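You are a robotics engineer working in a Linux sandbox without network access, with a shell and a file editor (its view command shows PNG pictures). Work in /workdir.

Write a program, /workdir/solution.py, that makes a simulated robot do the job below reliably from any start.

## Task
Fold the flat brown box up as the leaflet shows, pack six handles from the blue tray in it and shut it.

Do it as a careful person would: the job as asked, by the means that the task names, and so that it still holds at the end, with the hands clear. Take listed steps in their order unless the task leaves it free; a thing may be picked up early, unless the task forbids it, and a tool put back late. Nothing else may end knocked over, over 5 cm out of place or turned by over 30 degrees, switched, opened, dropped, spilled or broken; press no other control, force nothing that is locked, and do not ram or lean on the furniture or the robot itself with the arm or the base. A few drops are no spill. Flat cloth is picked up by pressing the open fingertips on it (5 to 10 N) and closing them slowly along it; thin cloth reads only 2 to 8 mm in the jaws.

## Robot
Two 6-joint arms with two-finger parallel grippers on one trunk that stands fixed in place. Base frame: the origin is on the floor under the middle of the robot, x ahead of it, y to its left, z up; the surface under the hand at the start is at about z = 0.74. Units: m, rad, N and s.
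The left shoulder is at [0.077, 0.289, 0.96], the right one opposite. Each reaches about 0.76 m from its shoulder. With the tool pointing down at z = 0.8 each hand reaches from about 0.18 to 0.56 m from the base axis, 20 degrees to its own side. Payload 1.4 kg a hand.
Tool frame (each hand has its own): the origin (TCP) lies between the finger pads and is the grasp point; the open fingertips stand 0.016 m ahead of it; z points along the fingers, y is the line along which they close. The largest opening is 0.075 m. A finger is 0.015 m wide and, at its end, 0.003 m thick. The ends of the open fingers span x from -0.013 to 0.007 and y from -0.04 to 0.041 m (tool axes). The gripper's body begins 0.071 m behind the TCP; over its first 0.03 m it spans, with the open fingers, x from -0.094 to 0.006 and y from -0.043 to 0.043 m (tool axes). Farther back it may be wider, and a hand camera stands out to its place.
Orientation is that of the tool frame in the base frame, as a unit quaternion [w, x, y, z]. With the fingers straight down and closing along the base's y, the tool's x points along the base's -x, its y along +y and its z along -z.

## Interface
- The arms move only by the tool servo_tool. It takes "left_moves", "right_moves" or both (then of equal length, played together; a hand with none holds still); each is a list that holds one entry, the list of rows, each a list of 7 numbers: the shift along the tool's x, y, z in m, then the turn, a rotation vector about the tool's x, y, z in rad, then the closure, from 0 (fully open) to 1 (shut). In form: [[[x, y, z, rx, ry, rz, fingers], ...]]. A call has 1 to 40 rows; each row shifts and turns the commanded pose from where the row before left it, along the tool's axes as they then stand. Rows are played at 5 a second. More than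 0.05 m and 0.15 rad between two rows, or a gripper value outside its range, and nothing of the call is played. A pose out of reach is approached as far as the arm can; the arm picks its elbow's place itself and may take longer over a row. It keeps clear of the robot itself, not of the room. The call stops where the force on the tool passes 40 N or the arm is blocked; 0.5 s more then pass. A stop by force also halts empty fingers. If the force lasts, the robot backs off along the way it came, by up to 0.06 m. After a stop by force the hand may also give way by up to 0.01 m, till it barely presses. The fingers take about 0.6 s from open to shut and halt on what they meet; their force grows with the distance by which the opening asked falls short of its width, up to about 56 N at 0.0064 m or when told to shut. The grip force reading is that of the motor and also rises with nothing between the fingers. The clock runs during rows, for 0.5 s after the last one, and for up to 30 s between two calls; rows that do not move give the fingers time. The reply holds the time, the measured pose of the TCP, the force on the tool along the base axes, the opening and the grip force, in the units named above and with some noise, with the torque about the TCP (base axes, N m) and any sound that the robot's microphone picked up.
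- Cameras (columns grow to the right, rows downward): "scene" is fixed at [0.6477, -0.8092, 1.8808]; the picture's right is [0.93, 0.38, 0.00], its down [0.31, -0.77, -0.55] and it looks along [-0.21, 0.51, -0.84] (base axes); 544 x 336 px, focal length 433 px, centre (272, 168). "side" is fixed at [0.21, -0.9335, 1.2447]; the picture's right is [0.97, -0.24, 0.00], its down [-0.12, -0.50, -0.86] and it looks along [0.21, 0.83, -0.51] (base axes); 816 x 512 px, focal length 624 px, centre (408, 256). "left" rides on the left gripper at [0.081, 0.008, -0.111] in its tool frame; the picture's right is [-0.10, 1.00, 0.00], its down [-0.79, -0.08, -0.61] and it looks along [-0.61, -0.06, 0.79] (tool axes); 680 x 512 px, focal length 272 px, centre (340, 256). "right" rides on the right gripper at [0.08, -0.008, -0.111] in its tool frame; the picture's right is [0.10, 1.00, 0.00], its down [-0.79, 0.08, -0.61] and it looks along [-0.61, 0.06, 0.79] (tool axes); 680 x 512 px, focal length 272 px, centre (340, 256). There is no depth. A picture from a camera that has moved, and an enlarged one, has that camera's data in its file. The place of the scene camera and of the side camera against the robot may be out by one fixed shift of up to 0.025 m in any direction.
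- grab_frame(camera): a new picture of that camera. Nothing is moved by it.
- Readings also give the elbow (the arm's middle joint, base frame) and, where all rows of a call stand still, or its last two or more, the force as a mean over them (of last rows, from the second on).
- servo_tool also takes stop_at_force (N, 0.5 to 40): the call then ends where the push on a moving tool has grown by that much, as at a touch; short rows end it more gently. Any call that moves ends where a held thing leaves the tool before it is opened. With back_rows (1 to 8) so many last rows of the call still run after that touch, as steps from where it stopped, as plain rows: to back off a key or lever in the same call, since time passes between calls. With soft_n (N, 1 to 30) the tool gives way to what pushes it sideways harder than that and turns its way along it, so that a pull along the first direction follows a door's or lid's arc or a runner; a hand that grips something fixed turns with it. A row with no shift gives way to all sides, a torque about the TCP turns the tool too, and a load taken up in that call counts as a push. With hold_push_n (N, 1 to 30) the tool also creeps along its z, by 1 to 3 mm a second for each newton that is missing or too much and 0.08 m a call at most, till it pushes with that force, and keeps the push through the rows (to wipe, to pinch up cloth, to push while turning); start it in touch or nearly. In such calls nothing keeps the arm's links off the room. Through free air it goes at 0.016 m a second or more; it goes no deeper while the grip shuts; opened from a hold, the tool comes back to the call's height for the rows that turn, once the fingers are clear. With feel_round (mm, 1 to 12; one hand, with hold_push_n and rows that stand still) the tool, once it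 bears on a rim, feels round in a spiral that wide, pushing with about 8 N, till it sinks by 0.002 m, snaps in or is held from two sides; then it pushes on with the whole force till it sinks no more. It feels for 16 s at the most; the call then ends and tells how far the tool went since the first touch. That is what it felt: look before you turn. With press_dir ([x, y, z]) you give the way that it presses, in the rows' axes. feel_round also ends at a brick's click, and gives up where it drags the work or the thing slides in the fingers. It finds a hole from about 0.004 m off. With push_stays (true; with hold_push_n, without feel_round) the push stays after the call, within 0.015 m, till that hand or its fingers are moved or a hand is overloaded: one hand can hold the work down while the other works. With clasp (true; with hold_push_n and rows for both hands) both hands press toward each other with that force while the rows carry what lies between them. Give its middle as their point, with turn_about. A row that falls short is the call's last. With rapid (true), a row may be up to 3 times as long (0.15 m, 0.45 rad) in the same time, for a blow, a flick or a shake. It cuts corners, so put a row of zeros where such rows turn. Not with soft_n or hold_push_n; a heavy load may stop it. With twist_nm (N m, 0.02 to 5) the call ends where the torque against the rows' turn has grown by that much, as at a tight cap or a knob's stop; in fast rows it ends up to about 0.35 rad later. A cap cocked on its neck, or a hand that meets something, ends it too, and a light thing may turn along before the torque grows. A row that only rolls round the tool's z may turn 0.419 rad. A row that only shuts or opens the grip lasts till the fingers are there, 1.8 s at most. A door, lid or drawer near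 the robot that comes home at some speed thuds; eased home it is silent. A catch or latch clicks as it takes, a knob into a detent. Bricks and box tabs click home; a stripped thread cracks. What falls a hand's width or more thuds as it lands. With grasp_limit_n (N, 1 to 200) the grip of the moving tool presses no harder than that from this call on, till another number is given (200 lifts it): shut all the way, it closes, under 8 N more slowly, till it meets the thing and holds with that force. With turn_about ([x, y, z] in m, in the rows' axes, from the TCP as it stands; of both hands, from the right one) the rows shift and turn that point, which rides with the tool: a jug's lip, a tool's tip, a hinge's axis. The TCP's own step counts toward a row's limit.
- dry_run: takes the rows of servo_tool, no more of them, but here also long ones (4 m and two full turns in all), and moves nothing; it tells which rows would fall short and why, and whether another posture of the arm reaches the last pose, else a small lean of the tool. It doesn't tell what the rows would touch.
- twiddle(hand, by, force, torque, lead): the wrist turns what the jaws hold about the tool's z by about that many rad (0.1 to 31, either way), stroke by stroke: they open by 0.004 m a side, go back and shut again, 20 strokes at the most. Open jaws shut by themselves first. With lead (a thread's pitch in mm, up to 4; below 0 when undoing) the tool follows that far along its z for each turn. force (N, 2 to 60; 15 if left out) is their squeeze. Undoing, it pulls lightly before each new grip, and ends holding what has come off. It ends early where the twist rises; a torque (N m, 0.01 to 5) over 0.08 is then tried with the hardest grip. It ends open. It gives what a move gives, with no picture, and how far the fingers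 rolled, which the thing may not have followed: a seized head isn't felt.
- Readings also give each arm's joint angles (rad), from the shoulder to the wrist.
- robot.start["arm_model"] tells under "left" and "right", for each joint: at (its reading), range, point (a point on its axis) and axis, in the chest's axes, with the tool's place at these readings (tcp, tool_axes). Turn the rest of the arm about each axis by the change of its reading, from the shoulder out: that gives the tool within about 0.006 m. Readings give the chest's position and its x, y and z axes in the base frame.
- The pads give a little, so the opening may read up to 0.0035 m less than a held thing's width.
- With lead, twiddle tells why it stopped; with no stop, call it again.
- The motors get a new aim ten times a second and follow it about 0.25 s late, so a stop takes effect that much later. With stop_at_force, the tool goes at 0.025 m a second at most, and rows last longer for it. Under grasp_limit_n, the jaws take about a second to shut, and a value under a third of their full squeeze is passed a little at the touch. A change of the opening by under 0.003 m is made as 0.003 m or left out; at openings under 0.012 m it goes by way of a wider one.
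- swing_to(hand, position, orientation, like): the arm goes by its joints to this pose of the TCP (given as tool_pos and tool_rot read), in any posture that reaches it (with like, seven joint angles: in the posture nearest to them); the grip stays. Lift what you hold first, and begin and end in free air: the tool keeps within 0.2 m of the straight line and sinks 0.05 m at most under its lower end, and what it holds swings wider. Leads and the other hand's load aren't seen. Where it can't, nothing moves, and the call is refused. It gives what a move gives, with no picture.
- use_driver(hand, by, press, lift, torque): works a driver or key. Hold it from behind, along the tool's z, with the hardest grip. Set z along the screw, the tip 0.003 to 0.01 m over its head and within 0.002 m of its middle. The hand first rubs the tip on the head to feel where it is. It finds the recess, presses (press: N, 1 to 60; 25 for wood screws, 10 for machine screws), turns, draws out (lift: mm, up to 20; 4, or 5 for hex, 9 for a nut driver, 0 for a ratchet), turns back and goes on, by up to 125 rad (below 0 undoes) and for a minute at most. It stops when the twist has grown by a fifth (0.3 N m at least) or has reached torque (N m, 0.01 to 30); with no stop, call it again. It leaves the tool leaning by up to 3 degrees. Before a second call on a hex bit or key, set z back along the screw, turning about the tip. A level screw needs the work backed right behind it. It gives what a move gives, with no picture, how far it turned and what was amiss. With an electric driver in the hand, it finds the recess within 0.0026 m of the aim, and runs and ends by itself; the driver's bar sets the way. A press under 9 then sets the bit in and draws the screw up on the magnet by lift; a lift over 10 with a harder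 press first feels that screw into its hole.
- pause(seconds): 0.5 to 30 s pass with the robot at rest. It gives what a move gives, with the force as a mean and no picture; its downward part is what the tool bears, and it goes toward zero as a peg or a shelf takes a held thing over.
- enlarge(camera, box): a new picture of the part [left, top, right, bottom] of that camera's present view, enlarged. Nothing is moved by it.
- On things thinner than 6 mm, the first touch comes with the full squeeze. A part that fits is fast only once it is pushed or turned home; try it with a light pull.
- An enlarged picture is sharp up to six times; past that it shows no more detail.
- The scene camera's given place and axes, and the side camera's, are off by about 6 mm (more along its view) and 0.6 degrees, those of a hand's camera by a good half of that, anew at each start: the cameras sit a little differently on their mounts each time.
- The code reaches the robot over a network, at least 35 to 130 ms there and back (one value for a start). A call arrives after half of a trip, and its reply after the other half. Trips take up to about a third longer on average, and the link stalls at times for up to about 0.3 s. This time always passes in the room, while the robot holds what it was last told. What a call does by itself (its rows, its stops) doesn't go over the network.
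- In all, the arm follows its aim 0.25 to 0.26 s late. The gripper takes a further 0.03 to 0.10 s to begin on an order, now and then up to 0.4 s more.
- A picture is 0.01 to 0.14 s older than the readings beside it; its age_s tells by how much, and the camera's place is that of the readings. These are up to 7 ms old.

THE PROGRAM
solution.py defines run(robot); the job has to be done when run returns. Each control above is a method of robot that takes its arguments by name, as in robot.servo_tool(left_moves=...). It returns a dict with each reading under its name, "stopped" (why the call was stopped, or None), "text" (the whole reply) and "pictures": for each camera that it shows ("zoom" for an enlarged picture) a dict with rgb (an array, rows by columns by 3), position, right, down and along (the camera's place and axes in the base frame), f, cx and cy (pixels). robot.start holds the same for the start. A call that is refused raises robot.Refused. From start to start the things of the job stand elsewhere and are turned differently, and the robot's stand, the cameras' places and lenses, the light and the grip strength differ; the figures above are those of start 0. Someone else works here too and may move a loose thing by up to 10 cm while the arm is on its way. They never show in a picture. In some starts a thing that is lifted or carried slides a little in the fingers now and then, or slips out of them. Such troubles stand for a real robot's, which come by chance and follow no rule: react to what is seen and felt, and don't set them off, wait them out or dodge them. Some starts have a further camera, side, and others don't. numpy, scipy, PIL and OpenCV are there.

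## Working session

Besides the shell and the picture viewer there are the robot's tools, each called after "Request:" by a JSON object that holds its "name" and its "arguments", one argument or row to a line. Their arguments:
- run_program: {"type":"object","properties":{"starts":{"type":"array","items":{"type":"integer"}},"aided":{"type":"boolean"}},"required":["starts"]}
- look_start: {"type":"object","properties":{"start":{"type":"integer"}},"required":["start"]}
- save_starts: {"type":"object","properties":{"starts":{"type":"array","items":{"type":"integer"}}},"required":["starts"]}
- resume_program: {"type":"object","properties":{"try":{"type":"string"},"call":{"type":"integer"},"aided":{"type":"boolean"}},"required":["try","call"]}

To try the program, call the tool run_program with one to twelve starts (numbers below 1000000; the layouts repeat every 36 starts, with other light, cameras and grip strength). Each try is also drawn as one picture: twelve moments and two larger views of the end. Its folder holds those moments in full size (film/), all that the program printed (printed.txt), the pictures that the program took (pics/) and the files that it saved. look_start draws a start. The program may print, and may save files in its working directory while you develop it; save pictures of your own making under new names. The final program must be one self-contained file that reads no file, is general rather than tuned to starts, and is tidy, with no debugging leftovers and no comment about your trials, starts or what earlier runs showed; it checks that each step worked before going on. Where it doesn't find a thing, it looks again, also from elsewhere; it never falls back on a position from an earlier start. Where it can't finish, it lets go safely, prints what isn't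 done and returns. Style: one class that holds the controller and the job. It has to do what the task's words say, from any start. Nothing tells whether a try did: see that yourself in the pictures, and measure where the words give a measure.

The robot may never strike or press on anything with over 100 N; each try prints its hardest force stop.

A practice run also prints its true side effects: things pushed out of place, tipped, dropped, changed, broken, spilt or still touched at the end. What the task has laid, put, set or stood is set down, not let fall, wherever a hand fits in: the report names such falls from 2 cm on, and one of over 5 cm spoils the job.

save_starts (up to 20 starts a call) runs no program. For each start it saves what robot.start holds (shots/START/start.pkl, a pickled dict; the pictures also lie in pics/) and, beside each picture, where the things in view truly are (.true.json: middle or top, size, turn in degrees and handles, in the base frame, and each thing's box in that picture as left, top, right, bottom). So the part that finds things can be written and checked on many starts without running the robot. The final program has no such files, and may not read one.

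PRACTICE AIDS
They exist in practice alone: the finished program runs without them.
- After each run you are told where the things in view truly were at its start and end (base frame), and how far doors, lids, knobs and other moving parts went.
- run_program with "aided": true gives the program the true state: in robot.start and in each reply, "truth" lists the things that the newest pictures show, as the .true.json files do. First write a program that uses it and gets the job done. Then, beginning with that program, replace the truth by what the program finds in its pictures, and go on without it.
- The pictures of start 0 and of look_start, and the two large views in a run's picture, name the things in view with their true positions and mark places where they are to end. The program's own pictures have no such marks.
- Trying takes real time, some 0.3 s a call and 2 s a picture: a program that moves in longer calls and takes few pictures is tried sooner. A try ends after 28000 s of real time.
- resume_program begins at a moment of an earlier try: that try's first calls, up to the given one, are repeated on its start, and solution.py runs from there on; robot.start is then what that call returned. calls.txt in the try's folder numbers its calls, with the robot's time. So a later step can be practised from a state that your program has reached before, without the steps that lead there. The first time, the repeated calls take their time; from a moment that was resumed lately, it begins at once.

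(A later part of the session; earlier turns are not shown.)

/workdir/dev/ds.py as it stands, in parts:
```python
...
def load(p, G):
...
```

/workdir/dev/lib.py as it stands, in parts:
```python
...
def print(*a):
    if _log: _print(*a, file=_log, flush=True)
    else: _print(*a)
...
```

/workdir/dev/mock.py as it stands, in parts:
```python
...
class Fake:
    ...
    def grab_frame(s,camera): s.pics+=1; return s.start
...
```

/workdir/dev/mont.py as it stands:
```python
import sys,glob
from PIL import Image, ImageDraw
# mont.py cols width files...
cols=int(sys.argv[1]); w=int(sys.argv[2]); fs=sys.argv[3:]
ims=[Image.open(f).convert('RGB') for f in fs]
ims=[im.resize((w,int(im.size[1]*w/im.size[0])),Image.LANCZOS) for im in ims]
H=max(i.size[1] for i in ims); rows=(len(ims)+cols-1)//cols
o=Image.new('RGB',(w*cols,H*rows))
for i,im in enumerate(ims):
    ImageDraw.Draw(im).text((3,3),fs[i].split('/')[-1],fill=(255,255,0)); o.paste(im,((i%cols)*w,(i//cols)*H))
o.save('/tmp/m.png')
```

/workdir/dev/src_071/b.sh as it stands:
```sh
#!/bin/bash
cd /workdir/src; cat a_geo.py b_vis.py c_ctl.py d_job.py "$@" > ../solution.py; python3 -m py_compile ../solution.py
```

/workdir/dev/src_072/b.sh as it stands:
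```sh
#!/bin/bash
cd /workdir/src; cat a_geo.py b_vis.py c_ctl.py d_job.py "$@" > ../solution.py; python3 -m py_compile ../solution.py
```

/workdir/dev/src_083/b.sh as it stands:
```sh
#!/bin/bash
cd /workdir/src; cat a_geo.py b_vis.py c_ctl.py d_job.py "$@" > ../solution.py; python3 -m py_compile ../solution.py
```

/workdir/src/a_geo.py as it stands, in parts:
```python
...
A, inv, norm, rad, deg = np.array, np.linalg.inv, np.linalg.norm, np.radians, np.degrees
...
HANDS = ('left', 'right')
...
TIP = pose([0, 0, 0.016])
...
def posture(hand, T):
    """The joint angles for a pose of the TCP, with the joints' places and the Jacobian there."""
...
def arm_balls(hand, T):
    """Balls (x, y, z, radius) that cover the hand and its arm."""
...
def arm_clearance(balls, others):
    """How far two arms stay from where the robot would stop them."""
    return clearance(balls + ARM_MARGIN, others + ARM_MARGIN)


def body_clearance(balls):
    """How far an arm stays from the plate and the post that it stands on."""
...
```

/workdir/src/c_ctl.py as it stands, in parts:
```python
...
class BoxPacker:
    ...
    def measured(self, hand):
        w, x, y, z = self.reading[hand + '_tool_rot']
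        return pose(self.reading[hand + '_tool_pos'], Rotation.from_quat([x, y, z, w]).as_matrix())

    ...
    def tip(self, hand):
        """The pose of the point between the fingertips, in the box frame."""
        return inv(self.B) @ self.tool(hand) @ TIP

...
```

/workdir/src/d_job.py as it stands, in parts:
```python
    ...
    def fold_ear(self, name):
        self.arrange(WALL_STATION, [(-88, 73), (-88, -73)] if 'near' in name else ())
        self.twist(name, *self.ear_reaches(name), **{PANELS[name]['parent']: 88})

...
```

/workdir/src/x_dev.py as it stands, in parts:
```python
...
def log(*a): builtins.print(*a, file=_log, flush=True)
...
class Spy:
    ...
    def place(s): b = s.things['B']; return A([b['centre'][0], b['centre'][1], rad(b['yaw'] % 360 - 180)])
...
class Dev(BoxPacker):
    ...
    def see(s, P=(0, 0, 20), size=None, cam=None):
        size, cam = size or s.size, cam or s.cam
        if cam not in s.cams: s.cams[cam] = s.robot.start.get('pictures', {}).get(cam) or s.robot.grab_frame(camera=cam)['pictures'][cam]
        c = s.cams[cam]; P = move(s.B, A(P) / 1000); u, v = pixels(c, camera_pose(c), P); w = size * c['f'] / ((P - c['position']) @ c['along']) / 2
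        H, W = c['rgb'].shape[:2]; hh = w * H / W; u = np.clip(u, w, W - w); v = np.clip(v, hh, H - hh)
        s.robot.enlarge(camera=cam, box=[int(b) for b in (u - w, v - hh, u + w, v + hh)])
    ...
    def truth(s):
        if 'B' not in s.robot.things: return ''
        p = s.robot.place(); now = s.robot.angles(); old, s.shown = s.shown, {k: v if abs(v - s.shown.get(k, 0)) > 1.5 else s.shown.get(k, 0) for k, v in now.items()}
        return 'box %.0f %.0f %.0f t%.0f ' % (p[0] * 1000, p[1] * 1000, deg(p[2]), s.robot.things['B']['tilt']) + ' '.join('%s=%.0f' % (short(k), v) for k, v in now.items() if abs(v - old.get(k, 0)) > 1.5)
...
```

```bash
cd /workdir; grep -n -B8 "NOTE 305" runs/093_start3/log.txt | cut -c1-170 | grep choose; for s in 4 6 5 7 11 15 16 17 18; do echo "== $s"; grep -E "lost|NOTE|tight|UNF|END|arrange" runs/093_start$s/log.txt | grep -v "click, click" | cut -c1-170; done; python3 - <<'E'
import pickle
s=pickle.load(open('/workdir/shots/0/start.pkl','rb'))
for j in s['arm_model']['left']['joints'] if 'joints' in s['arm_model']['left'] else s['arm_model']['left']: print(j)
E
```

```text
76-   choose left (10, 1, -12) room 0.10 free 48 apart 23 share 1.00
77-   choose right ('far side', -22, -1, 20) room 0.74 free 4 apart 23 share 1.00
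== 4
   arrange  [371. -64. -16.] [ 390. -190.    4.]
   arrange  [ 385. -191.    5.] [ 410. -110.  -26.]
   NOTE 325 stopped in row 2 (left hand): the force on the tool passed its limit at 40 N (the readings are from after the stop); the commanded pose is now the measured on
   lost  stopped in row 2 (left hand): the force on the tool passed its limit at 40 N (the readings are from after the stop); the commanded pose is now the measured one
   lost  the box is not seen as expected
   arrange  [ 410. -134.  -25.] [ 410. -110.  -26.]
END box 421 -95 -21 t0 
== 6
   lost  the box is not seen as expected
   arrange  [ 476. -168.   21.] [ 390. -190.    4.]
   arrange  [ 387. -192.   -0.] [ 390. -190.    4.]
   arrange  [ 396. -194.    6.] [ 420. -190.    2.]
   arrange  [ 416. -188.    1.] [ 410. -110.  -26.]
   arrange  [ 412. -130.  -28.] [ 410. -110.  -26.]
   lost  the box is not seen as expected
   arrange  [ 352. -174.  -26.] [510. -90. -26.]
   NOTE 759 stopped in row 2 (left hand): the arm was blocked; the commanded pose is now the measured one
   lost  stopped in row 2 (left hand): the arm was blocked; the commanded pose is now the measured one
   NOTE 826 stopped in row 18 (left hand): the arm was blocked; the commanded pose is now the measured one
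   lost  stopped in row 18 (left hand): the arm was blocked; the commanded pose is now the measured one
END box 514 -86 -13 t0 
== 5
   arrange  [ 427. -171.    0.] [ 390. -190.    4.]
   arrange  [ 389. -194.    3.] [ 410. -110.  -26.]
   NOTE 578 stopped in row 3 (left hand): the held thing left the tool; the commanded pose is now the measured one
END box 410 -116 -24 t0 
== 7
   arrange  [ 402. -170.   13.] [ 390. -190.    4.]
   arrange  [ 397. -198.    8.] [ 390. -190.    4.]
   arrange  [ 386. -192.    5.] [ 410. -130.  -26.]
   arrange  [ 401. -140.  -26.] [ 410. -110.  -26.]
END box 414 -105 -23 t0 
== 11
   arrange  [ 354. -105.    3.] [ 390. -190.    4.]
   arrange  [ 388. -199.    3.] [ 410. -110.  -26.]
END box 409 -123 -23 t0 
== 15
   arrange  [ 402. -122.    9.] [ 390. -190.    4.]
   arrange  [ 393. -195.    8.] [ 390. -190.    4.]
   arrange  [ 389. -191.    4.] [ 410. -110.  -26.]
END box 412 -127 -21 t0 
== 16
   lost  the wall has not come up
   arrange  [ 456. -226.   -9.] [ 390. -190.    4.]
   arrange  [ 393. -193.    6.] [ 410. -130.  -26.]
   NOTE 324 stopped in row 3 (left hand): the held thing left the tool; the commanded pose is now the measured one
   arrange  [ 404. -150.  -26.] [ 410. -110.  -26.]
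END box 416 -103 -23 t0 
== 17
   arrange  [ 474. -207.    5.] [ 390. -190.    4.]
   arrange  [ 382. -194.   -1.] [ 390. -190.    4.]
   arrange  [ 400. -193.    9.] [ 390. -190.    4.]
   arrange  [ 391. -188.    4.] [ 420. -190.    4.]
   arrange  [ 417. -188.    4.] [ 410. -110.  -26.]
END box 402 -132 -23 t0 
== 18
   arrange  [ 376. -235.    3.] [ 380. -180.    2.]
   arrange  [ 375. -183.    0.] [ 410. -130.  -26.]
   arrange  [ 405. -149.  -25.] [ 410. -110.  -26.]
END box 413 -108 -25 t0 
at
range
point
axis
slides
tcp
tool_axes
```

```bash
cd /workdir; python3 - <<'E'
import pickle
s=pickle.load(open('/workdir/shots/0/start.pkl','rb'))
print(s['arm_model']['left']['range'])
E
grep -v "^-- ck" runs/093_start4/log.txt | cut -c1-170 | awk '/410. -110/ && !q {p=1; q=1} p' | grep -v "^   choose right\|^pinch\|^over" | head -100
```

```text
[[-2.58309, 3.01942], [-1.53589, 2.05949], [0.0, 0.0], [0.03491, 3.05433], [-1.53589, 1.53589], [0.03491, 3.10669], [-2.05949, 2.05949]]
   arrange  [ 385. -191.    5.] [ 410. -110.  -26.]
hold    r #276 [-87 -1 23|-90 -1 23] F 1 0 1 gap 2.2 g 53 
off     r #285 carried [ 409. -110.  -26.] [-68 2 74|-98 2 75] F -0 2 1 gap 30.1 g 0 box 411 -112 -26 t0 
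   choose left (10, 1, -12) room 0.29 free 51 apart 25 share 1.00
hold    r #291 [-88 -22 23|-90 -22 23] F 1 -2 0 gap 2.2 g 53 
st      l #310 [-11 42 39|-11 78 24] F -7 3 7 gap 38.9 g 0 
st      l #319 [-11 51 17|-11 76 17] F -1 1 4 gap 25.0 g 2 
st      l #322 0 [-8 69 16|-8 78 16] F -3 -0 16 gap 8.5 g 52 
st      l #323 18 0 [-8 69 16|-8 78 16] F 0 0 16 gap 9.0 g 19 
   NOTE 324 heard: click, click
st      l #324 12 2 [-8 69 14|-8 78 14] F -3 0 16 gap 9.2 g 12 
   NOTE 325 stopped in row 2 (left hand): the force on the tool passed its limit at 40 N (the readings are from after the stop); the commanded pose is now the measured on
   lost  stopped in row 2 (left hand): the force on the tool passed its limit at 40 N (the readings are from after the stop); the commanded pose is now the measured one
   seen #335 l sh 0.81 good 229 moved 5 -5 1 err 3 -1 -0.1 | front 89 rim 35 inner 11
   survey  0.23
   choose left ('front', 0, 1, -24) room 0.35 free 39 apart 32 share 0.99
   seen #347 r sh 0.74 good 94 moved -2 5 -0 err 1 4 -0.4 |
hold    l #352 [1 68 24|1 77 23] F 1 1 1 gap 8.6 g 53 
st      r #360 [1 -291 6] F -0 -1 -1  
st      r #370 [0 -135 42] F 0 -3 0  
   seen #388 l sh 0.79 good 221 moved 3 1 1 err 2 -0 -0.5 | back 40 lid 23 flap 2
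off     l #388 [-91 150 203|-26 188 203] F 0 0 -0 gap 75.0 g 0 box 411 -126 -25 t0 front=90 rim=82 inner=98 back=41 lid=23 fs=89 ns=89 ffe=90 nfe=90
   choose left ((0, -5), (-28, 14), 90) room 0.60 free 4 apart 51 share 0.94
pinned  l #397 [-2 -5 2] F 0 -0 11  
off     r #411 far wing [102 -159 176|79 -151 180] F -1 -0 -0 gap 25.1 g 0 box 411 -127 -24 t0 fw=68
   choose left ((-25, -5), (-28, 14), 90) room 0.77 free -4 apart 27 share 0.97
pinned  l #418 [-28 -5 2] F 1 0 11  
off     r #433 far wing [98 -136 150|73 -133 152] F -0 -1 -1 gap 25.0 g 0 box 410 -128 -25 t0 fw=82
   choose left ((-25, -5), (-28, 14), 90) room 0.78 free -4 apart 19 share 0.97
pinned  l #441 [-27 -5 1] F -0 1 11  
off     r #455 far wing [96 -139 182|71 -138 182] F 0 -0 -0 gap 25.0 g 0 box 410 -128 -25 t0 lid=22 fw=89
   choose left ((25, -5), (-28, 14), 90) room 0.44 free -2 apart 2 share 0.92
pinned  l #463 [22 -4 1] F 0 -1 12  
off     r #476 near wing [-76 -154 180|-101 -156 179] F 0 0 -0 gap 25.0 g 0 box 410 -128 -25 t0 back=34 lid=23 nw=80
   choose left ((-25, -5), (-28, 14), 90) room 0.77 free -4 apart 39 share 0.97
   seen #479 l sh 0.59 good 111 moved -1 0 0 err 0 0 -0.2 |
pinned  l #484 [-27 -4 2] F 0 -0 11  
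   seen #497 r sh 0.50 good 60 moved -4 3 3 err -4 5 2.5 flap 1(-7) | nw 88
   lost  the box is not seen as expected
   seen #503 l sh 0.75 good 223 moved 3 -2 0 err 3 0 -0.0 flap 1(-7) | back 36 lid 20 nw 87
   choose left (0, 1, -12) room 0.23 free 59 apart 113 share 1.00
   seen #507 l sh 0.72 good 148 moved -1 -1 0 err 2 -0 0.0 flap 1(-7) |
pinned  l #512 [-1 71 49] F 1 2 13  
   seen #513 r sh 0.69 good 94 moved -0 0 -0 err 2 -0 -0.0 flap 1(-7) |
off     r #526 flap [-20 -181 204|-20 -158 195] F 0 -0 -1 gap 25.0 g 0 box 409 -134 -25 t0 back=31 flap=55 nw=86
   seen #528 r sh 0.59 good 79 moved -1 1 0 err 1 0 -0.2 |
   inside 
   survey  0.23
   arrange  [ 410. -134.  -25.] [ 410. -110.  -26.]
hold    r #543 [-86 -20 22|-88 -20 22] F -0 -1 1 gap 2.2 g 53 
off     r #551 carried [ 410. -108.  -25.] [-74 -22 74|-104 -22 74] F 0 -1 -0 gap 30.1 g 0 box 410 -110 -25 t0 
   plan  [0.393 0.286 0.757 0.209] (37, -40) (np.float64(0.2625285975842002), 'left', (np.float64(0.20899693899574723), 0, 35), 35)
took    l #562 [-170 340 14|-184 363 14] F -1 1 2 gap 26.6 g 21 
put     l #569 [40 -53 13|40 -27 13] F -1 -0 -1 gap 26.6 g 21 
   inside  [ 30. -40.  -1.]
   plan  [0.396 0.214 0.757 0.038] (37, 36) (-1.4076956609674312, 'left', (np.float64(0.03820061220085061), 0, 35), 35)
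took    l #584 [-141 273 13|-152 297 13] F 2 -0 0 gap 26.5 g 26 
put     l #591 [40 24 12|40 50 12] F -2 0 0 gap 26.5 g 25 
   inside  [ 29. -39.  -2.] [31. 37. -1.]
   plan  [0.477 0.291 0.757 0.024] (37, -2) (-0.1383744275336929, 'left', (np.float64(0.023598775598298788), 0, 35), 35)
took    l #606 [-104 379 13|-117 402 13] F 1 -1 2 gap 26.3 g 25 
put     l #612 [40 -15 12|40 11 12] F -2 1 0 gap 26.3 g 26 
   seen #617 r sh 0.60 good 81 moved -0 0 -0 err 1 -1 0.3 |
   inside  [ 31. -39.   0.] [32. -3. -0.] [31. 37.  0.]
   plan  [0.482 0.219 0.757 0.263] (-37, -40) (0.43999999999999995, 'left', (np.float64(0.2632006122008506), 0, 24), 24)
took    l #626 [-71 312 12|-84 335 12] F -0 1 0 gap 26.4 g 26 
put     l #632 [-35 -52 12|-35 -26 12] F 0 -1 2 gap 26.4 g 27 
   inside  [-36. -40.   3.] [ 29. -40.  -1.] [31. -3.  0.] [31. 37.  0.]
   plan  [0.564 0.297 0.757 0.324] (-37, 36) (-1.118229396470997, 'left', (np.float64(0.3235987755982988), 0, 35), 35)
took    l #646 [-30 422 14|-46 443 14] F 0 -0 1 gap 26.4 g 21 
put     l #653 [-31 23 15|-31 49 15] F -0 -0 2 gap 26.3 g 25 
   inside  [-37. -40.   2.] [-37.  37.   1.] [ 30. -39.  -1.] [31. -3.  0.] [31. 37. -1.]
   plan  [0.567 0.224 0.757 0.124] (-37, -2) (0.15987506716074984, 'left', (np.float64(0.1235987755982988), 0, 24), 24)
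took    l #667 [3 354 12|-10 377 12] F 3 1 -0 gap 26.3 g 26 
put     l #673 [-34 -14 14|-34 12 14] F -0 -1 1 gap 26.2 g 25 
   inside  [-36. -39.   2.] [-39.  -1.  -3.] [-37.  36.   1.] [ 31. -39.  -1.] [31. -3.  0.] [32. 37.  0.]
   choose left (0, 1, -22) room 0.60 free 63 apart 76 share 1.00
pinned  l #686 [-1 72 50] F -1 3 15  
st      r #695 [-0 -75 46] F -0 -6 4  
st      r #702 [-2 -82 39|-1 -31 73] F 0 -0 2 gap 61.9 g 0 
st      l #703 [-5 70 59] F 0 0 -1  
st      r #705 89 64 -5 [-2 -83 38|-2 -32 73] F 0 -0 2 gap 61.9 g 1 
st      l #707 [-0 86 118] F 0 2 0  
st      l #709 66 58 -2 [-0 78 107] F -1 1 0  
st      l #711 66 71 -1 [-1 72 99] F 0 1 2  
st      l #713 66 84 0 [-2 64 91] F 1 2 2  
st      l #715 66 97 1 [-3 58 88] F 0 4 2  
st      l #717 66 106 3 [-5 55 82] F -1 4 1  
st      l #719 66 106 3 [-7 56 80] F -1 3 0  
st      l #721 69 105 5 [-3 58 80] F -1 3 0  
st      l #723 72 104 6 [-3 61 72] F -0 2 0  
st      l #725 76 103 9 [-5 63 63] F 0 2 0  
st      l #727 79 102 14 [-5 67 58] F -2 1 -1  
st      l #729 80 101 14 [-5 70 57] F -2 0 -1  
st      r #733 [4 -76 44|4 -21 65] F 1 -0 4 gap 58.9 g 1 
st      r #734 [3 -77 37|3 -21 54] F -1 -0 2 gap 58.8 g 1 
st      r #735 [2 -77 40|2 -20 54] F -0 -0 4 gap 58.8 g 0 
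st      r #736 [2 -76 40|2 -19 54] F 1 -1 4 gap 58.8 g 1 
st      r #737 [3 -80 51|3 -23 66] F 2 1 -0 gap 58.7 g 0 
   seen #744 l sh 0.81 good 223 moved 7 11 3 err 2 -1 0.3 | back 52 lid 47 flap 54
```

```bash
cd /workdir; grep -v "^-- ck" runs/093_start4/log.txt | cut -c1-150 | awk '/seen #744/ {p=1} p' | grep -E "seen|off|lost|#7[4-9]|END" | grep -v "^st      l" | head -40; echo; grep -v "^-- ck" runs/093_start6/log.txt | cut -c1-150 | awk '/near wing/ {p=1} p' | grep -vE "^st      l #[0-9]+ [0-9]+ [0-9]+ |^took|^put|inside|plan|^pinch|^over" | head -90
```

```text
   seen #744 l sh 0.81 good 223 moved 7 11 3 err 2 -1 0.3 | back 52 lid 47 flap 54
off     r #744 [-31 -303 203|-61 -235 204] F 0 0 -0 gap 74.6 g 0 box 416 -100 -24 t0 rim=85 inner=94 back=52 lid=48 flap=53 fbe=89 nbe=89
pinned  l #751 [-2 72 49] F -2 2 13  
   seen #771 l sh 0.79 good 233 moved -0 -1 -0 err 3 -1 -0.8 | back 4 lid 28 flap 65
off     l #771 [-96 154 204|-32 193 205] F -1 0 -1 gap 74.8 g 0 box 416 -100 -23 t0 back=4 lid=27 flap=65
pinned  l #778 [-2 71 49] F -0 3 14  
st      r #787 [-0 -74 49] F -1 -6 4  
st      r #794 [-2 -85 37|-2 -32 72] F 1 -0 2 gap 63.1 g 1 
st      r #797 89 65 -8 [-3 -87 37|-3 -34 72] F 0 0 2 gap 63.1 g 0 
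   seen #834 l sh 0.78 good 219 moved 6 10 1 err 2 -1 0.0 | back 49 lid 50 flap 53
off     r #834 [-37 -308 204|-65 -239 204] F 0 1 1 gap 75.0 g 0 box 420 -96 -23 t0 back=50 lid=48 flap=53
   seen #860 l sh 0.79 good 233 moved -1 -1 -0 err 2 -1 -0.1 | back 4 lid 27 flap 66
off     l #860 [-97 155 206|-32 193 205] F -1 -0 -0 gap 75.0 g 0 box 420 -97 -23 t0 back=4 lid=27 flap=66
   seen #933 l sh 0.79 good 224 moved 3 8 1 err 3 -0 0.1 | back 50 lid 46 flap 55
off     r #933 [-42 -310 202|-70 -240 203] F -1 -0 -0 gap 75.0 g 0 box 421 -94 -22 t0 back=50 lid=47 flap=53
   seen #960 l sh 0.82 good 241 moved -1 -1 -0 err 2 -1 0.1 | back 4 lid 27 flap 67
off     l #960 [-95 154 206|-30 191 205] F 1 -0 1 gap 74.8 g 0 box 421 -94 -22 t0 back=4 lid=26 flap=66
   seen #1021 l sh 0.76 good 142 moved 1 4 0 err 2 -1 -0.2 | back 87 lid 90 flap 87
off     r #1021 [-46 -309 202|-72 -239 203] F 1 0 1 gap 74.8 g 0 box 421 -95 -21 t0 back=87 lid=89 flap=90
END box 421 -95 -21 t0 

off     r #494 near wing [-72 -153 177|-97 -154 177] F 0 1 -1 gap 25.0 g 0 box 414 -106 -26 t0 back=34 lid=19 nw=87
   choose right (((0, -284), -1, 78), 0, 100) room 0.28 free 15 apart 131 share 1.00
   choose left (0, 1, -12) room 0.21 free 37 apart 131 share 1.00
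pinned  l #501 [-2 71 50] F 1 3 14  
off     r #515 flap [-8 -200 200|-8 -176 192] F -0 0 -0 gap 25.1 g 0 box 413 -109 -26 t0 back=32 flap=56
   seen #633 l sh 0.26 good 47 moved -50 -57 -4 err 10 17 -5.0 |
   lost  the box is not seen as expected
   seen #648 l sh 0.84 good 227 moved -58 -69 0 err 2 5 -0.2 |
   survey  0.325
   arrange  [ 352. -174.  -26.] [510. -90. -26.]
   choose right ('near side', 0, 1, 0) room 0.49 free 13
hold    r #665 [-85 -2 21|-88 -2 21] F 0 -0 -0 gap 2.1 g 52 
off     r #674 carried [508. -92. -26.] [-69 7 68|-99 6 69] F -0 -0 -1 gap 30.1 g 0 box 507 -97 -26 t0 nbe=85
   choose right (0, -1, 0) room 0.49 free 30 apart 73 share 1.00
   choose left (0, 1, -22) room -0.18 free 31 apart 73 share 1.00
   NOTE 759 stopped in row 2 (left hand): the arm was blocked; the commanded pose is now the measured one
   lost  stopped in row 2 (left hand): the arm was blocked; the commanded pose is now the measured one
   seen #765 l sh 0.89 good 248 moved 2 -0 -1 err 2 3 -0.9 | back 30 lid 19 flap 56
   choose right (0, -1, 0) room 0.49 free 30 apart 73 share 1.00
   choose left (0, 1, -22) room -0.21 free 31 apart 73 share 1.00
pinned  l #772 [-4 71 27] F 5 2 8  
st      r #781 [0 -76 46] F -2 -5 4  
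st      r #788 [0 -81 38|1 -30 73] F -1 -0 3 gap 62.1 g 0 
st      l #789 [27 75 97] F -7 -1 0  
   seen #791 l sh 0.87 good 130 moved 22 -5 2 err 22 -6 -0.6 | lid 59
st      r #791 89 59 -8 [-24 -86 38|-22 -34 73] F 0 -0 3 gap 61.9 g 0 
st      l #794 [-24 79 119] F 1 0 -1  
st      r #820 [5 -83 41|5 -27 60] F 0 -0 4 gap 59.0 g 0 
st      r #821 [3 -82 33|3 -25 48] F -2 -1 3 gap 59.0 g 1 
st      r #822 [2 -81 34|2 -23 48] F 1 -0 4 gap 59.0 g 1 
st      r #823 [2 -80 35|2 -23 48] F -1 -1 2 gap 58.9 g 0 
st      r #824 [5 -86 45|5 -28 58] F 5 3 1 gap 58.9 g 0 
   NOTE 826 stopped in row 18 (left hand): the arm was blocked; the commanded pose is now the measured one
   lost  stopped in row 18 (left hand): the arm was blocked; the commanded pose is now the measured one
   seen #833 l sh 0.90 good 254 moved -12 25 8 err 3 1 -0.4 | back 51 lid 49 flap 34
   choose right (0, -1, 24) room 0.28 free 127 apart 155 share 1.00
   choose left (0, 1, -22) room 0.28 free 36 apart 155 share 1.00
pinned  l #840 [-3 72 49] F 0 3 13  
   seen #860 l sh 0.91 good 251 moved -1 -1 0 err 3 2 -0.2 | back 10 lid 30 flap 31
off     l #860 [-94 154 209|-29 192 212] F 3 -0 2 gap 74.9 g 0 box 514 -83 -15 t0 rim=86 inner=94 back=10 lid=30 flap=31 fbe=89 nbe=89
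   choose right (((0, -284), -1, 90), 0, 100) room 0.26 free 16 apart 204 share 1.00
   choose left (0, 1, -22) room 0.30 free 36 apart 204 share 1.00
pinned  l #869 [-3 72 49] F 2 2 13  
off     r #884 flap [-0 -233 161|-0 -208 158] F -1 -1 -1 gap 25.1 g 0 box 514 -85 -14 t0 back=8 lid=34 flap=53
   choose right (0, -1, 0) room 0.30 free 27 apart 68 share 1.00
   choose left (0, 1, -22) room 0.32 free 31 apart 68 share 1.00
pinned  l #892 [-3 71 48] F -1 3 14  
st      r #901 [1 -73 47] F -1 -4 4  
st      r #908 [1 -82 37|2 -29 72] F 0 -0 2 gap 63.4 g 0 
st      l #909 [-7 70 55] F -1 0 -0  
st      r #911 87 67 -6 [0 -85 36|1 -32 72] F -1 -1 2 gap 63.4 g 0 
st      l #912 [-0 88 112] F 1 0 -1  
st      r #938 [2 -81 37|2 -24 58] F 2 1 4 gap 60.6 g 1 
st      r #939 [1 -79 37|1 -24 53] F -3 -1 3 gap 57.8 g 0 
st      r #940 [1 -79 34|1 -23 48] F -1 0 2 gap 57.8 g 0 
st      r #941 [1 -79 36|1 -22 48] F -1 -1 2 gap 57.8 g 0 
st      r #942 [2 -87 38|2 -31 50] F -0 1 -2 gap 57.8 g 0 
   seen #949 l sh 0.90 good 132 moved 1 2 1 err 1 3 -0.8 | back 88 lid 91 flap 87
off     r #949 [-172 -329 201|-189 -256 200] F 1 -0 -0 gap 74.7 g 0 box 514 -86 -13 t0 back=87 lid=92 flap=88
END box 514 -86 -13 t0 
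```

```bash
cd /workdir; cat > src/e12.py <<'E'
class Dbg(Dev):
    def play(s, hand, path, **o):
        if hand == 'right' and getattr(s, 'on', 0):
            for T, w in path: log('  cmd', np.round(posture(hand, T)['q'], 2), 'slack %.0f' % (posture(hand, T)['slack'] * 1000), 'body %.0f' % (body_clearance(arm_balls(hand, T)) * 1000), 'arms %.0f' % (1000 * arm_clearance(arm_balls(hand, T), arm_balls('left', s.measured('left')))), np.round((inv(s.B) @ T @ TIP)[:3, 3] * 1000))
        try: super().play(hand, path, **o)
        finally:
            if hand == 'right' and getattr(s, 'on', 0):
                log('  got', np.round(posture(hand, s.measured(hand))['q'], 2), np.round(s.reading['right_joint angles'], 2), np.round(s.tip(hand)[:3, 3] * 1000), s.reading['text'].split('clock')[0][:200]); s.see((60, 80, 30), 0.35, 'scene')
    def note(s, tag, *a):
        super().note(tag, *a)
        if tag == 'pinch': s.on = 1
@guard
def run(robot):
    d = Dbg(robot); d.quiet = ('planted', 'shut', 'follow', 'eased')
    try: d.fold_ear('far front ear')
    except Lost as e: log('LOST', e)
E
bash src/b.sh x_dev.py e12.py; echo /workdir/runs/093_start2/ck_116.pkl > dev/resume.txt
```

```text
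(no output)
```

Request:
{"name": "resume_program", "arguments": {
  "try": "093_start2",
  "call": 116,
  "aided": true
}}

```text
start 2: the program ran to its end; ended at 333 s after 47 calls; force stops 0; side effects: none; picture: runs/094_start2/film.png
truly, at the start (base frame, m): flat brown box middle [0.499, -0.175, 0.741], turned 167.0 degrees; handle middle [0.565, 0.17, 0.757], turned -66.0 degrees; flat brown box inside top [0.498, -0.177, 0.743], turned 167.0 degrees; handle middle [0.423, 0.053, 0.757], turned -80.0 degrees; handle middle [0.586, 0.101, 0.757], turned -76.0 degrees; handle middle [0.504, 0.077, 0.757], turned -69.0 degrees; handle middle [0.484, 0.146, 0.757], turned -77.0 degrees; handle middle [0.402, 0.122, 0.757], turned -70.0 degrees; flat brown box right side middle [0.391, -0.151, 0.741], turned to 0.0 degrees (shut 90.0, open 0.0); flat brown box right back ear middle [0.369, -0.249, 0.741], turned to 0.0 degrees (shut 90.0, open 0.0); flat brown box right front ear middle [0.413, -0.051, 0.741], turned to -0.0 degrees (shut 90.0, open 0.0); flat brown box back wall middle [0.477, -0.274, 0.741], turned to -0.0 degrees (shut 90.0, open 0.0); flat brown box right lid wing middle [0.358, -0.348, 0.741], turned to 0.0 degrees (shut 90.0, open 0.0); flat brown box front wall middle [0.52, -0.077, 0.741], turned to -0.0 degrees (shut 90.0, open 0.0); flat brown box lid middle [0.456, -0.367, 0.741], turned to 0.0 degrees (shut 90.0, open 0.0); flat brown box wall top middle [0.526, -0.05, 0.741], turned to -0.0 degrees (shut 90.0, open 0.0)
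truly, at the end (base frame, m): flat brown box middle [0.404, -0.202, 0.742], turned -170.0 degrees; handle middle [0.565, 0.17, 0.757], turned -66.0 degrees; flat brown box inside top [0.405, -0.203, 0.743], turned -170.0 degrees; handle middle [0.423, 0.053, 0.757], turned -80.0 degrees; handle middle [0.586, 0.101, 0.757], turned -76.0 degrees; handle middle [0.504, 0.077, 0.757], turned -69.0 degrees; handle middle [0.484, 0.146, 0.757], turned -77.0 degrees; handle middle [0.402, 0.122, 0.757], turned -70.0 degrees; flat brown box left front ear middle [0.452, -0.115, 0.769], turned to 82.5 degrees (shut 90.0, open 0.0); flat brown box left side middle [0.493, -0.187, 0.765], turned to 82.2 degrees (shut 90.0, open 0.0); flat brown box front wall middle [0.387, -0.102, 0.742], turned to -0.0 degrees (shut 90.0, open 0.0); flat brown box wall top middle [0.383, -0.075, 0.742], turned to -0.1 degrees (shut 90.0, open 0.0); flat brown box inner wall middle [0.378, -0.049, 0.741], turned to 0.1 degrees (shut 90.0, open 0.0); flat brown box right front ear middle [0.298, -0.116, 0.765], turned to -0.6 degrees (shut 90.0, open 0.0); flat brown box right side middle [0.315, -0.217, 0.765], turned to 81.3 degrees (shut 90.0, open 0.0); flat brown box left back ear middle [0.51, -0.285, 0.765], turned to -0.7 degrees (shut 90.0, open 0.0)
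truly, parts that move: flat brown box right side turns from 90 (shut) to 0 (open) degrees: 0 at the start, 0 to 140 on the way, 81.3 at the end; flat brown box right back ear turns from 90 (shut) to 0 (open) degrees: 0 at the start, -7.5 to 0 on the way, -0.6 at the end; flat brown box right front ear turns from 90 (shut) to 0 (open) degrees: -0 at the start, -7.2 to -0 on the way, -0.6 at the end; flat brown box back wall turns from 90 (shut) to 0 (open) degrees: -0 at the start, -1.5 to 0.5 on the way, 0 at the end; flat brown box right lid wing turns from 90 (shut) to 0 (open) degrees: 0 at the start, 0 to 0.1 on the way, 0.1 at the end; flat brown box front wall turns from 90 (shut) to 0 (open) degrees: -0 at the start, -0.1 to 2.7 on the way, -0 at the end; flat brown box lid turns from 90 (shut) to 0 (open) degrees: 0 at the start, 0 to 0.1 on the way, 0.1 at the end; flat brown box wall top turns from 90 (shut) to 0 (open) degrees: -0 at the start, -0.1 to 0.1 on the way, -0.1 at the end
```

```bash
cd /workdir; ls -d runs/094*; cut -c1-220 runs/094*/log.txt; ls runs/094*/pics | tail -8
```

```text
runs/094_start2
   survey  0.325
   arrange  [ 380. -204.   -2.] [ 390. -190.    4.]
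   choose right ('far side', 0, 1, 0) room 0.34 free 16
hold    r #130 [86 0 20|88 0 20] F -1 0 -0 gap 2.1 g 52 
off     r #138 carried [ 394. -190.    4.] [68 1 69|98 1 68] F 1 -1 -0 gap 30.1 g 0 box 391 -197 3 t0 fs=82 ns=81
   choose right (((108.5, 111), 1, 0), 0, 157) room 0.14 free -3 apart 18 share 1.00
   choose left ((-55, 160), (-15, 32), 90) room 0.91 free 20 apart 18 share 1.00
pinned  l #144 [-55 160 4] F 2 -1 10  
pinch   r #150 far front ear [86 110 21|88 110 21] F -5 -1 0 gap 2.1 g 52 
  cmd [ 0.41  1.01  1.27  0.99 -0.06  1.9 ] slack 67 body 244 arms 104 [ 73.  95. -14.]
  cmd [ 0.41  1.    1.3   0.96 -0.06  1.77] slack 70 body 240 arms 88 [ 69.  95. -13.]
  cmd [ 0.41  0.99  1.32  0.93 -0.07  1.64] slack 73 body 236 arms 72 [ 65.  94. -12.]
  cmd [ 0.42  0.97  1.34  0.91 -0.07  1.52] slack 76 body 233 arms 57 [ 60.  93. -11.]
  cmd [ 0.42  0.96  1.36  0.88 -0.07  1.39] slack 79 body 220 arms 44 [ 56.  91. -10.]
  cmd [ 0.42  0.95  1.39  0.85 -0.08  1.26] slack 83 body 206 arms 29 [ 52.  89. -10.]
  cmd [ 0.42  0.94  1.39  0.84 -0.08  1.13] slack 83 body 195 arms 19 [50. 87. -9.]
  cmd [ 0.42  0.94  1.39  0.84 -0.07  1.  ] slack 82 body 187 arms 15 [48. 85. -8.]
  cmd [ 0.43  0.95  1.38  0.84 -0.07  0.87] slack 82 body 180 arms 10 [47. 82. -8.]
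  cmd [ 0.43  0.95  1.38  0.83 -0.06  0.74] slack 81 body 175 arms 9 [46. 78. -7.]
  cmd [ 0.43  0.95  1.38  0.83 -0.06  0.61] slack 81 body 172 arms 16 [45. 75. -7.]
  cmd [ 0.43  0.95  1.37  0.83 -0.05  0.48] slack 81 body 170 arms 27 [45. 71. -6.]
  cmd [ 0.43  0.95  1.37  0.82 -0.05  0.35] slack 80 body 171 arms 40 [45. 68. -6.]
  cmd [ 0.43  0.95  1.37  0.82 -0.04  0.22] slack 80 body 173 arms 54 [45. 64. -6.]
  cmd [ 0.43  0.95  1.37  0.82 -0.03  0.09] slack 80 body 177 arms 69 [46. 60. -6.]
  cmd [ 0.43  0.95  1.37  0.82 -0.03 -0.04] slack 80 body 183 arms 85 [48. 57. -5.]
  cmd [ 0.44  0.95  1.37  0.82 -0.02 -0.17] slack 80 body 191 arms 94 [49. 53. -5.]
  cmd [ 0.44  0.95  1.37  0.82 -0.01 -0.3 ] slack 80 body 200 arms 94 [51. 50. -5.]
  cmd [ 0.44  0.95  1.37  0.82 -0.01 -0.43] slack 81 body 211 arms 93 [53. 47. -5.]
  cmd [ 0.44  0.95  1.38  0.83  0.   -0.56] slack 81 body 223 arms 93 [56. 44. -6.]
  cmd [ 0.44  0.95  1.38  0.83  0.01 -0.69] slack 82 body 232 arms 92 [58. 42. -6.]
  cmd [ 0.44  0.94  1.38  0.83  0.01 -0.81] slack 82 body 233 arms 91 [61. 40. -6.]
  got [ 0.44  0.89  1.35  0.86  0.01 -0.67] [ 0.44  0.89  0.    1.35  0.86  1.57 -0.67] [68. 47. 19.] 
over    r #154 far front ear [70 46 19|67 47 19] F -1 1 11 gap 2.8 g 52 
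  cmd [ 0.44  0.94  1.38  0.83  0.01 -0.81] slack 82 body 233 arms 92 [61. 40. -6.]
  cmd [ 0.44  0.95  1.38  0.83  0.01 -0.67] slack 82 body 232 arms 92 [58. 42. -6.]
  cmd [ 0.44  0.95  1.38  0.83 -0.   -0.53] slack 81 body 220 arms 93 [55. 45. -6.]
  cmd [ 0.44  0.95  1.37  0.82 -0.01 -0.39] slack 81 body 207 arms 94 [53. 48. -5.]
  cmd [ 0.44  0.95  1.37  0.82 -0.01 -0.25] slack 80 body 197 arms 94 [50. 51. -5.]
  cmd [ 0.44  0.95  1.37  0.82 -0.02 -0.11] slack 80 body 187 arms 92 [48. 55. -5.]
  cmd [ 0.43  0.95  1.37  0.82 -0.03  0.03] slack 80 body 180 arms 75 [47. 59. -5.]
  cmd [ 0.43  0.95  1.37  0.82 -0.04  0.16] slack 80 body 175 arms 59 [46. 62. -6.]
  cmd [ 0.43  0.95  1.37  0.82 -0.04  0.3 ] slack 80 body 171 arms 44 [45. 66. -6.]
  cmd [ 0.43  0.95  1.37  0.82 -0.04  0.32] slack 80 body 171 arms 42 [45. 67. -6.]
  cmd [ 0.42  0.98  1.19  1.03 -0.    0.3 ] slack 57 body 187 arms 52 [52. 72. 26.]
  cmd [ 0.42  0.98  1.19  1.03 -0.    0.3 ] slack 57 body 187 arms 52 [52. 72. 26.]
  got [ 0.43  0.98  1.19  1.02 -0.01  0.31] [0.43 0.98 0.   1.19 1.02 1.58 0.31] [53. 75. 26.] 
  cmd [ 0.42  0.98  1.19  1.03 -0.    0.3 ] slack 57 body 187 arms 52 [52. 72. 26.]
  got [ 0.43  0.98  1.18  1.03 -0.01  0.31] [0.43 0.98 0.   1.18 1.03 1.58 0.31] [52. 74. 26.] 
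  cmd [ 0.42  0.97  1.18  1.04 -0.01  0.3 ] slack 55 body 188 arms 52 [53. 74. 31.]
  cmd [ 0.42  0.95  1.13  1.1  -0.01  0.3 ] slack 50 body 194 arms 61 [55. 74. 50.]
  cmd [ 0.42  0.94  1.07  1.17 -0.01  0.3 ] slack 44 body 202 arms 60 [58. 74. 70.]
  cmd [ 0.42  0.94  1.07  1.17 -0.01  0.3 ] slack 44 body 202 arms 60 [58. 74. 70.]
  got [ 0.42  0.95  1.07  1.17 -0.01  0.31] [0.42 0.95 0.   1.07 1.17 1.58 0.31] [56. 73. 66.] 
off     r #163 far front ear [54 59 66|56 84 66] F 1 0 -0 gap 25.1 g 0 box 404 -202 10 t0 ffe=82
188_zoom.json
188_zoom.png
190_zoom.json
190_zoom.png
192_zoom.json
192_zoom.png
196_right.json
196_right.png
```

```bash
cd /workdir; cat > src/e13.py <<'E'
@guard
def run(robot):
    log(robot.start['text'][:1500])
    d = Dev(robot)
    log(d.truth(), d.robot.place())
    for h in HANDS: log(h, np.round(d.reading[h + '_joint angles'], 2), np.round(d.tip(h)[:3, 3] * 1000), d.reading[h + '_wrist_force'])
    log('arms', arm_clearance(*[arm_balls(h, d.measured(h)) for h in HANDS]))
    d.see((30, 90, 80), 0.55, 'scene')
    try: d.see((30, 90, 80), 0.55, 'side')
    except Exception as e: log(e)
    d.robot.grab_frame(camera='left'); d.robot.grab_frame(camera='right')
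    log(d.truth(), d.robot.place())
E
bash src/b.sh x_dev.py e13.py; echo /workdir/runs/093_start2/ck_116.pkl > dev/resume.txt
```

```text
(no output)
```

Request:
{"name": "resume_program", "arguments": {
  "try": "093_start2",
  "call": 150,
  "aided": true
}}

```text
start 2: the program ran to its end; ended at 301 s after 6 calls; force stops 0; side effects: flat box left front ear is still touched; flat box left side is still touched; picture: runs/095_start2/film.png
truly, at the start (base frame, m): flat brown box middle [0.499, -0.175, 0.741], turned 167.0 degrees; handle middle [0.565, 0.17, 0.757], turned -66.0 degrees; flat brown box inside top [0.498, -0.177, 0.743], turned 167.0 degrees; handle middle [0.423, 0.053, 0.757], turned -80.0 degrees; handle middle [0.586, 0.101, 0.757], turned -76.0 degrees; handle middle [0.504, 0.077, 0.757], turned -69.0 degrees; handle middle [0.484, 0.146, 0.757], turned -77.0 degrees; handle middle [0.402, 0.122, 0.757], turned -70.0 degrees; flat brown box right side middle [0.391, -0.151, 0.741], turned to 0.0 degrees (shut 90.0, open 0.0); flat brown box right back ear middle [0.369, -0.249, 0.741], turned to 0.0 degrees (shut 90.0, open 0.0); flat brown box right front ear middle [0.413, -0.051, 0.741], turned to -0.0 degrees (shut 90.0, open 0.0); flat brown box back wall middle [0.477, -0.274, 0.741], turned to -0.0 degrees (shut 90.0, open 0.0); flat brown box right lid wing middle [0.358, -0.348, 0.741], turned to 0.0 degrees (shut 90.0, open 0.0); flat brown box front wall middle [0.52, -0.077, 0.741], turned to -0.0 degrees (shut 90.0, open 0.0); flat brown box lid middle [0.456, -0.367, 0.741], turned to 0.0 degrees (shut 90.0, open 0.0); flat brown box wall top middle [0.526, -0.05, 0.741], turned to -0.0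 degrees (shut 90.0, open 0.0)
truly, at the end (base frame, m): flat brown box middle [0.455, -0.205, 0.742], turned -145.0 degrees; handle middle [0.565, 0.17, 0.757], turned -66.0 degrees; flat brown box inside top [0.456, -0.206, 0.744], turned -145.0 degrees; handle middle [0.423, 0.053, 0.757], turned -80.0 degrees; handle middle [0.586, 0.101, 0.757], turned -76.0 degrees; handle middle [0.504, 0.077, 0.757], turned -69.0 degrees; handle middle [0.484, 0.146, 0.757], turned -77.0 degrees; handle middle [0.402, 0.122, 0.757], turned -70.0 degrees; flat brown box left front ear middle [0.474, -0.12, 0.768], turned to 122.0 degrees (shut 90.0, open 0.0); flat brown box left side middle [0.528, -0.153, 0.766], turned to 84.1 degrees (shut 90.0, open 0.0); flat brown box front wall middle [0.397, -0.123, 0.742], turned to 0.9 degrees (shut 90.0, open 0.0); flat brown box wall top middle [0.381, -0.101, 0.742], turned to -0.3 degrees (shut 90.0, open 0.0); flat brown box inner wall middle [0.366, -0.079, 0.742], turned to -0.3 degrees (shut 90.0, open 0.0); flat brown box left back ear middle [0.586, -0.235, 0.767], turned to -0.7 degrees (shut 90.0, open 0.0); flat brown box right front ear middle [0.322, -0.174, 0.765], turned to -0.6 degrees (shut 90.0, open 0.0); flat brown box right side middle [0.382, -0.257, 0.766], turned to 81.2 degrees (shut 90.0, open 0.0)
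truly, parts that move: flat brown box right side turns from 90 (shut) to 0 (open) degrees: 0 at the start, 0 to 81.5 on the way, 81.2 at the end; flat brown box right back ear turns from 90 (shut) to 0 (open) degrees: 0 at the start, -0.6 to 0 on the way, -0.6 at the end; flat brown box right front ear turns from 90 (shut) to 0 (open) degrees: -0 at the start, -0.6 to -0 on the way, -0.6 at the end; flat brown box back wall turns from 90 (shut) to 0 (open) degrees: -0 at the start, -0.2 to 0.2 on the way, -0.1 at the end; flat brown box right lid wing turns from 90 (shut) to 0 (open) degrees: 0 at the start, 0 to 0.1 on the way, 0.1 at the end; flat brown box front wall turns from 90 (shut) to 0 (open) degrees: -0 at the start, -0 to 0.9 on the way, 0.9 at the end; flat brown box lid turns from 90 (shut) to 0 (open) degrees: 0 at the start, 0 to 0.1 on the way, 0.1 at the end; flat brown box wall top turns from 90 (shut) to 0 (open) degrees: -0 at the start, -0.3 to 0.1 on the way, -0.3 at the end
```

```bash
cd /workdir; cut -c1-260 runs/095*/log.txt; ls runs/095*/pics | tail -10; python3 dev/mont.py 2 680 $(ls runs/095*/pics/*.png | tail -4)
```

```text
clock: 299.6
left_tool_pos: [0.2813, 0.0086, 0.7205]
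left_tool_rot: [0.021, -0.389, 0.915, -0.107]
left_wrist_force: [-0.5, -0.5, 0.8]
left_torque: [-0.08, 0.0, 0.04]
left_finger_gap: 0.0
left_grasp_force: 40.2
left_joint angles: [0.782, 0.654, 0.0, 2.187, 0.084, 1.529, 1.59]
left_elbow: [0.1881, 0.173, 1.1689]
right_tool_pos: [0.4718, -0.1189, 0.7796]
right_tool_rot: [-0.026, -0.563, 0.825, -0.035]
right_wrist_force: [3.7, 2.9, 12.3]
right_torque: [0.48, 0.05, -0.41]
right_finger_gap: 0.0023
right_grasp_force: 52.1
right_joint angles: [0.504, 1.066, 0.0, 1.035, 1.087, 1.644, -0.691]
right_elbow: [0.2801, -0.179, 1.088]
right joints allow a turn about the tool's z of: [2.793, -1.222]
chest position: [-0.0003, 0.0002, 0.96]
chest axes: [[1.0, 0.0, 0.0002], [0.0, 1.0, -0.0001], [-0.0002, 0.0001, 1.0]]
box 455 -205 35 t0 fs=84 ns=81 ffe=122 [ 0.455  -0.205   0.6109]
left [0.78 0.65 0.   2.19 0.08 1.53 1.59] [-102.  211.  -35.] [-0.5, -0.5, 0.8]
right [ 0.5   1.07  0.    1.03  1.09  1.64 -0.69] [91. 84. 22.] [3.7, 2.9, 12.3]
arms 0.10590068542068524
box 455 -205 35 t1  [ 0.455  -0.205   0.6109]
186_zoom.json
186_zoom.png
187_side.json
187_side.png
188_zoom.json
188_zoom.png
189_left.json
189_left.png
190_right.json
190_right.png
```

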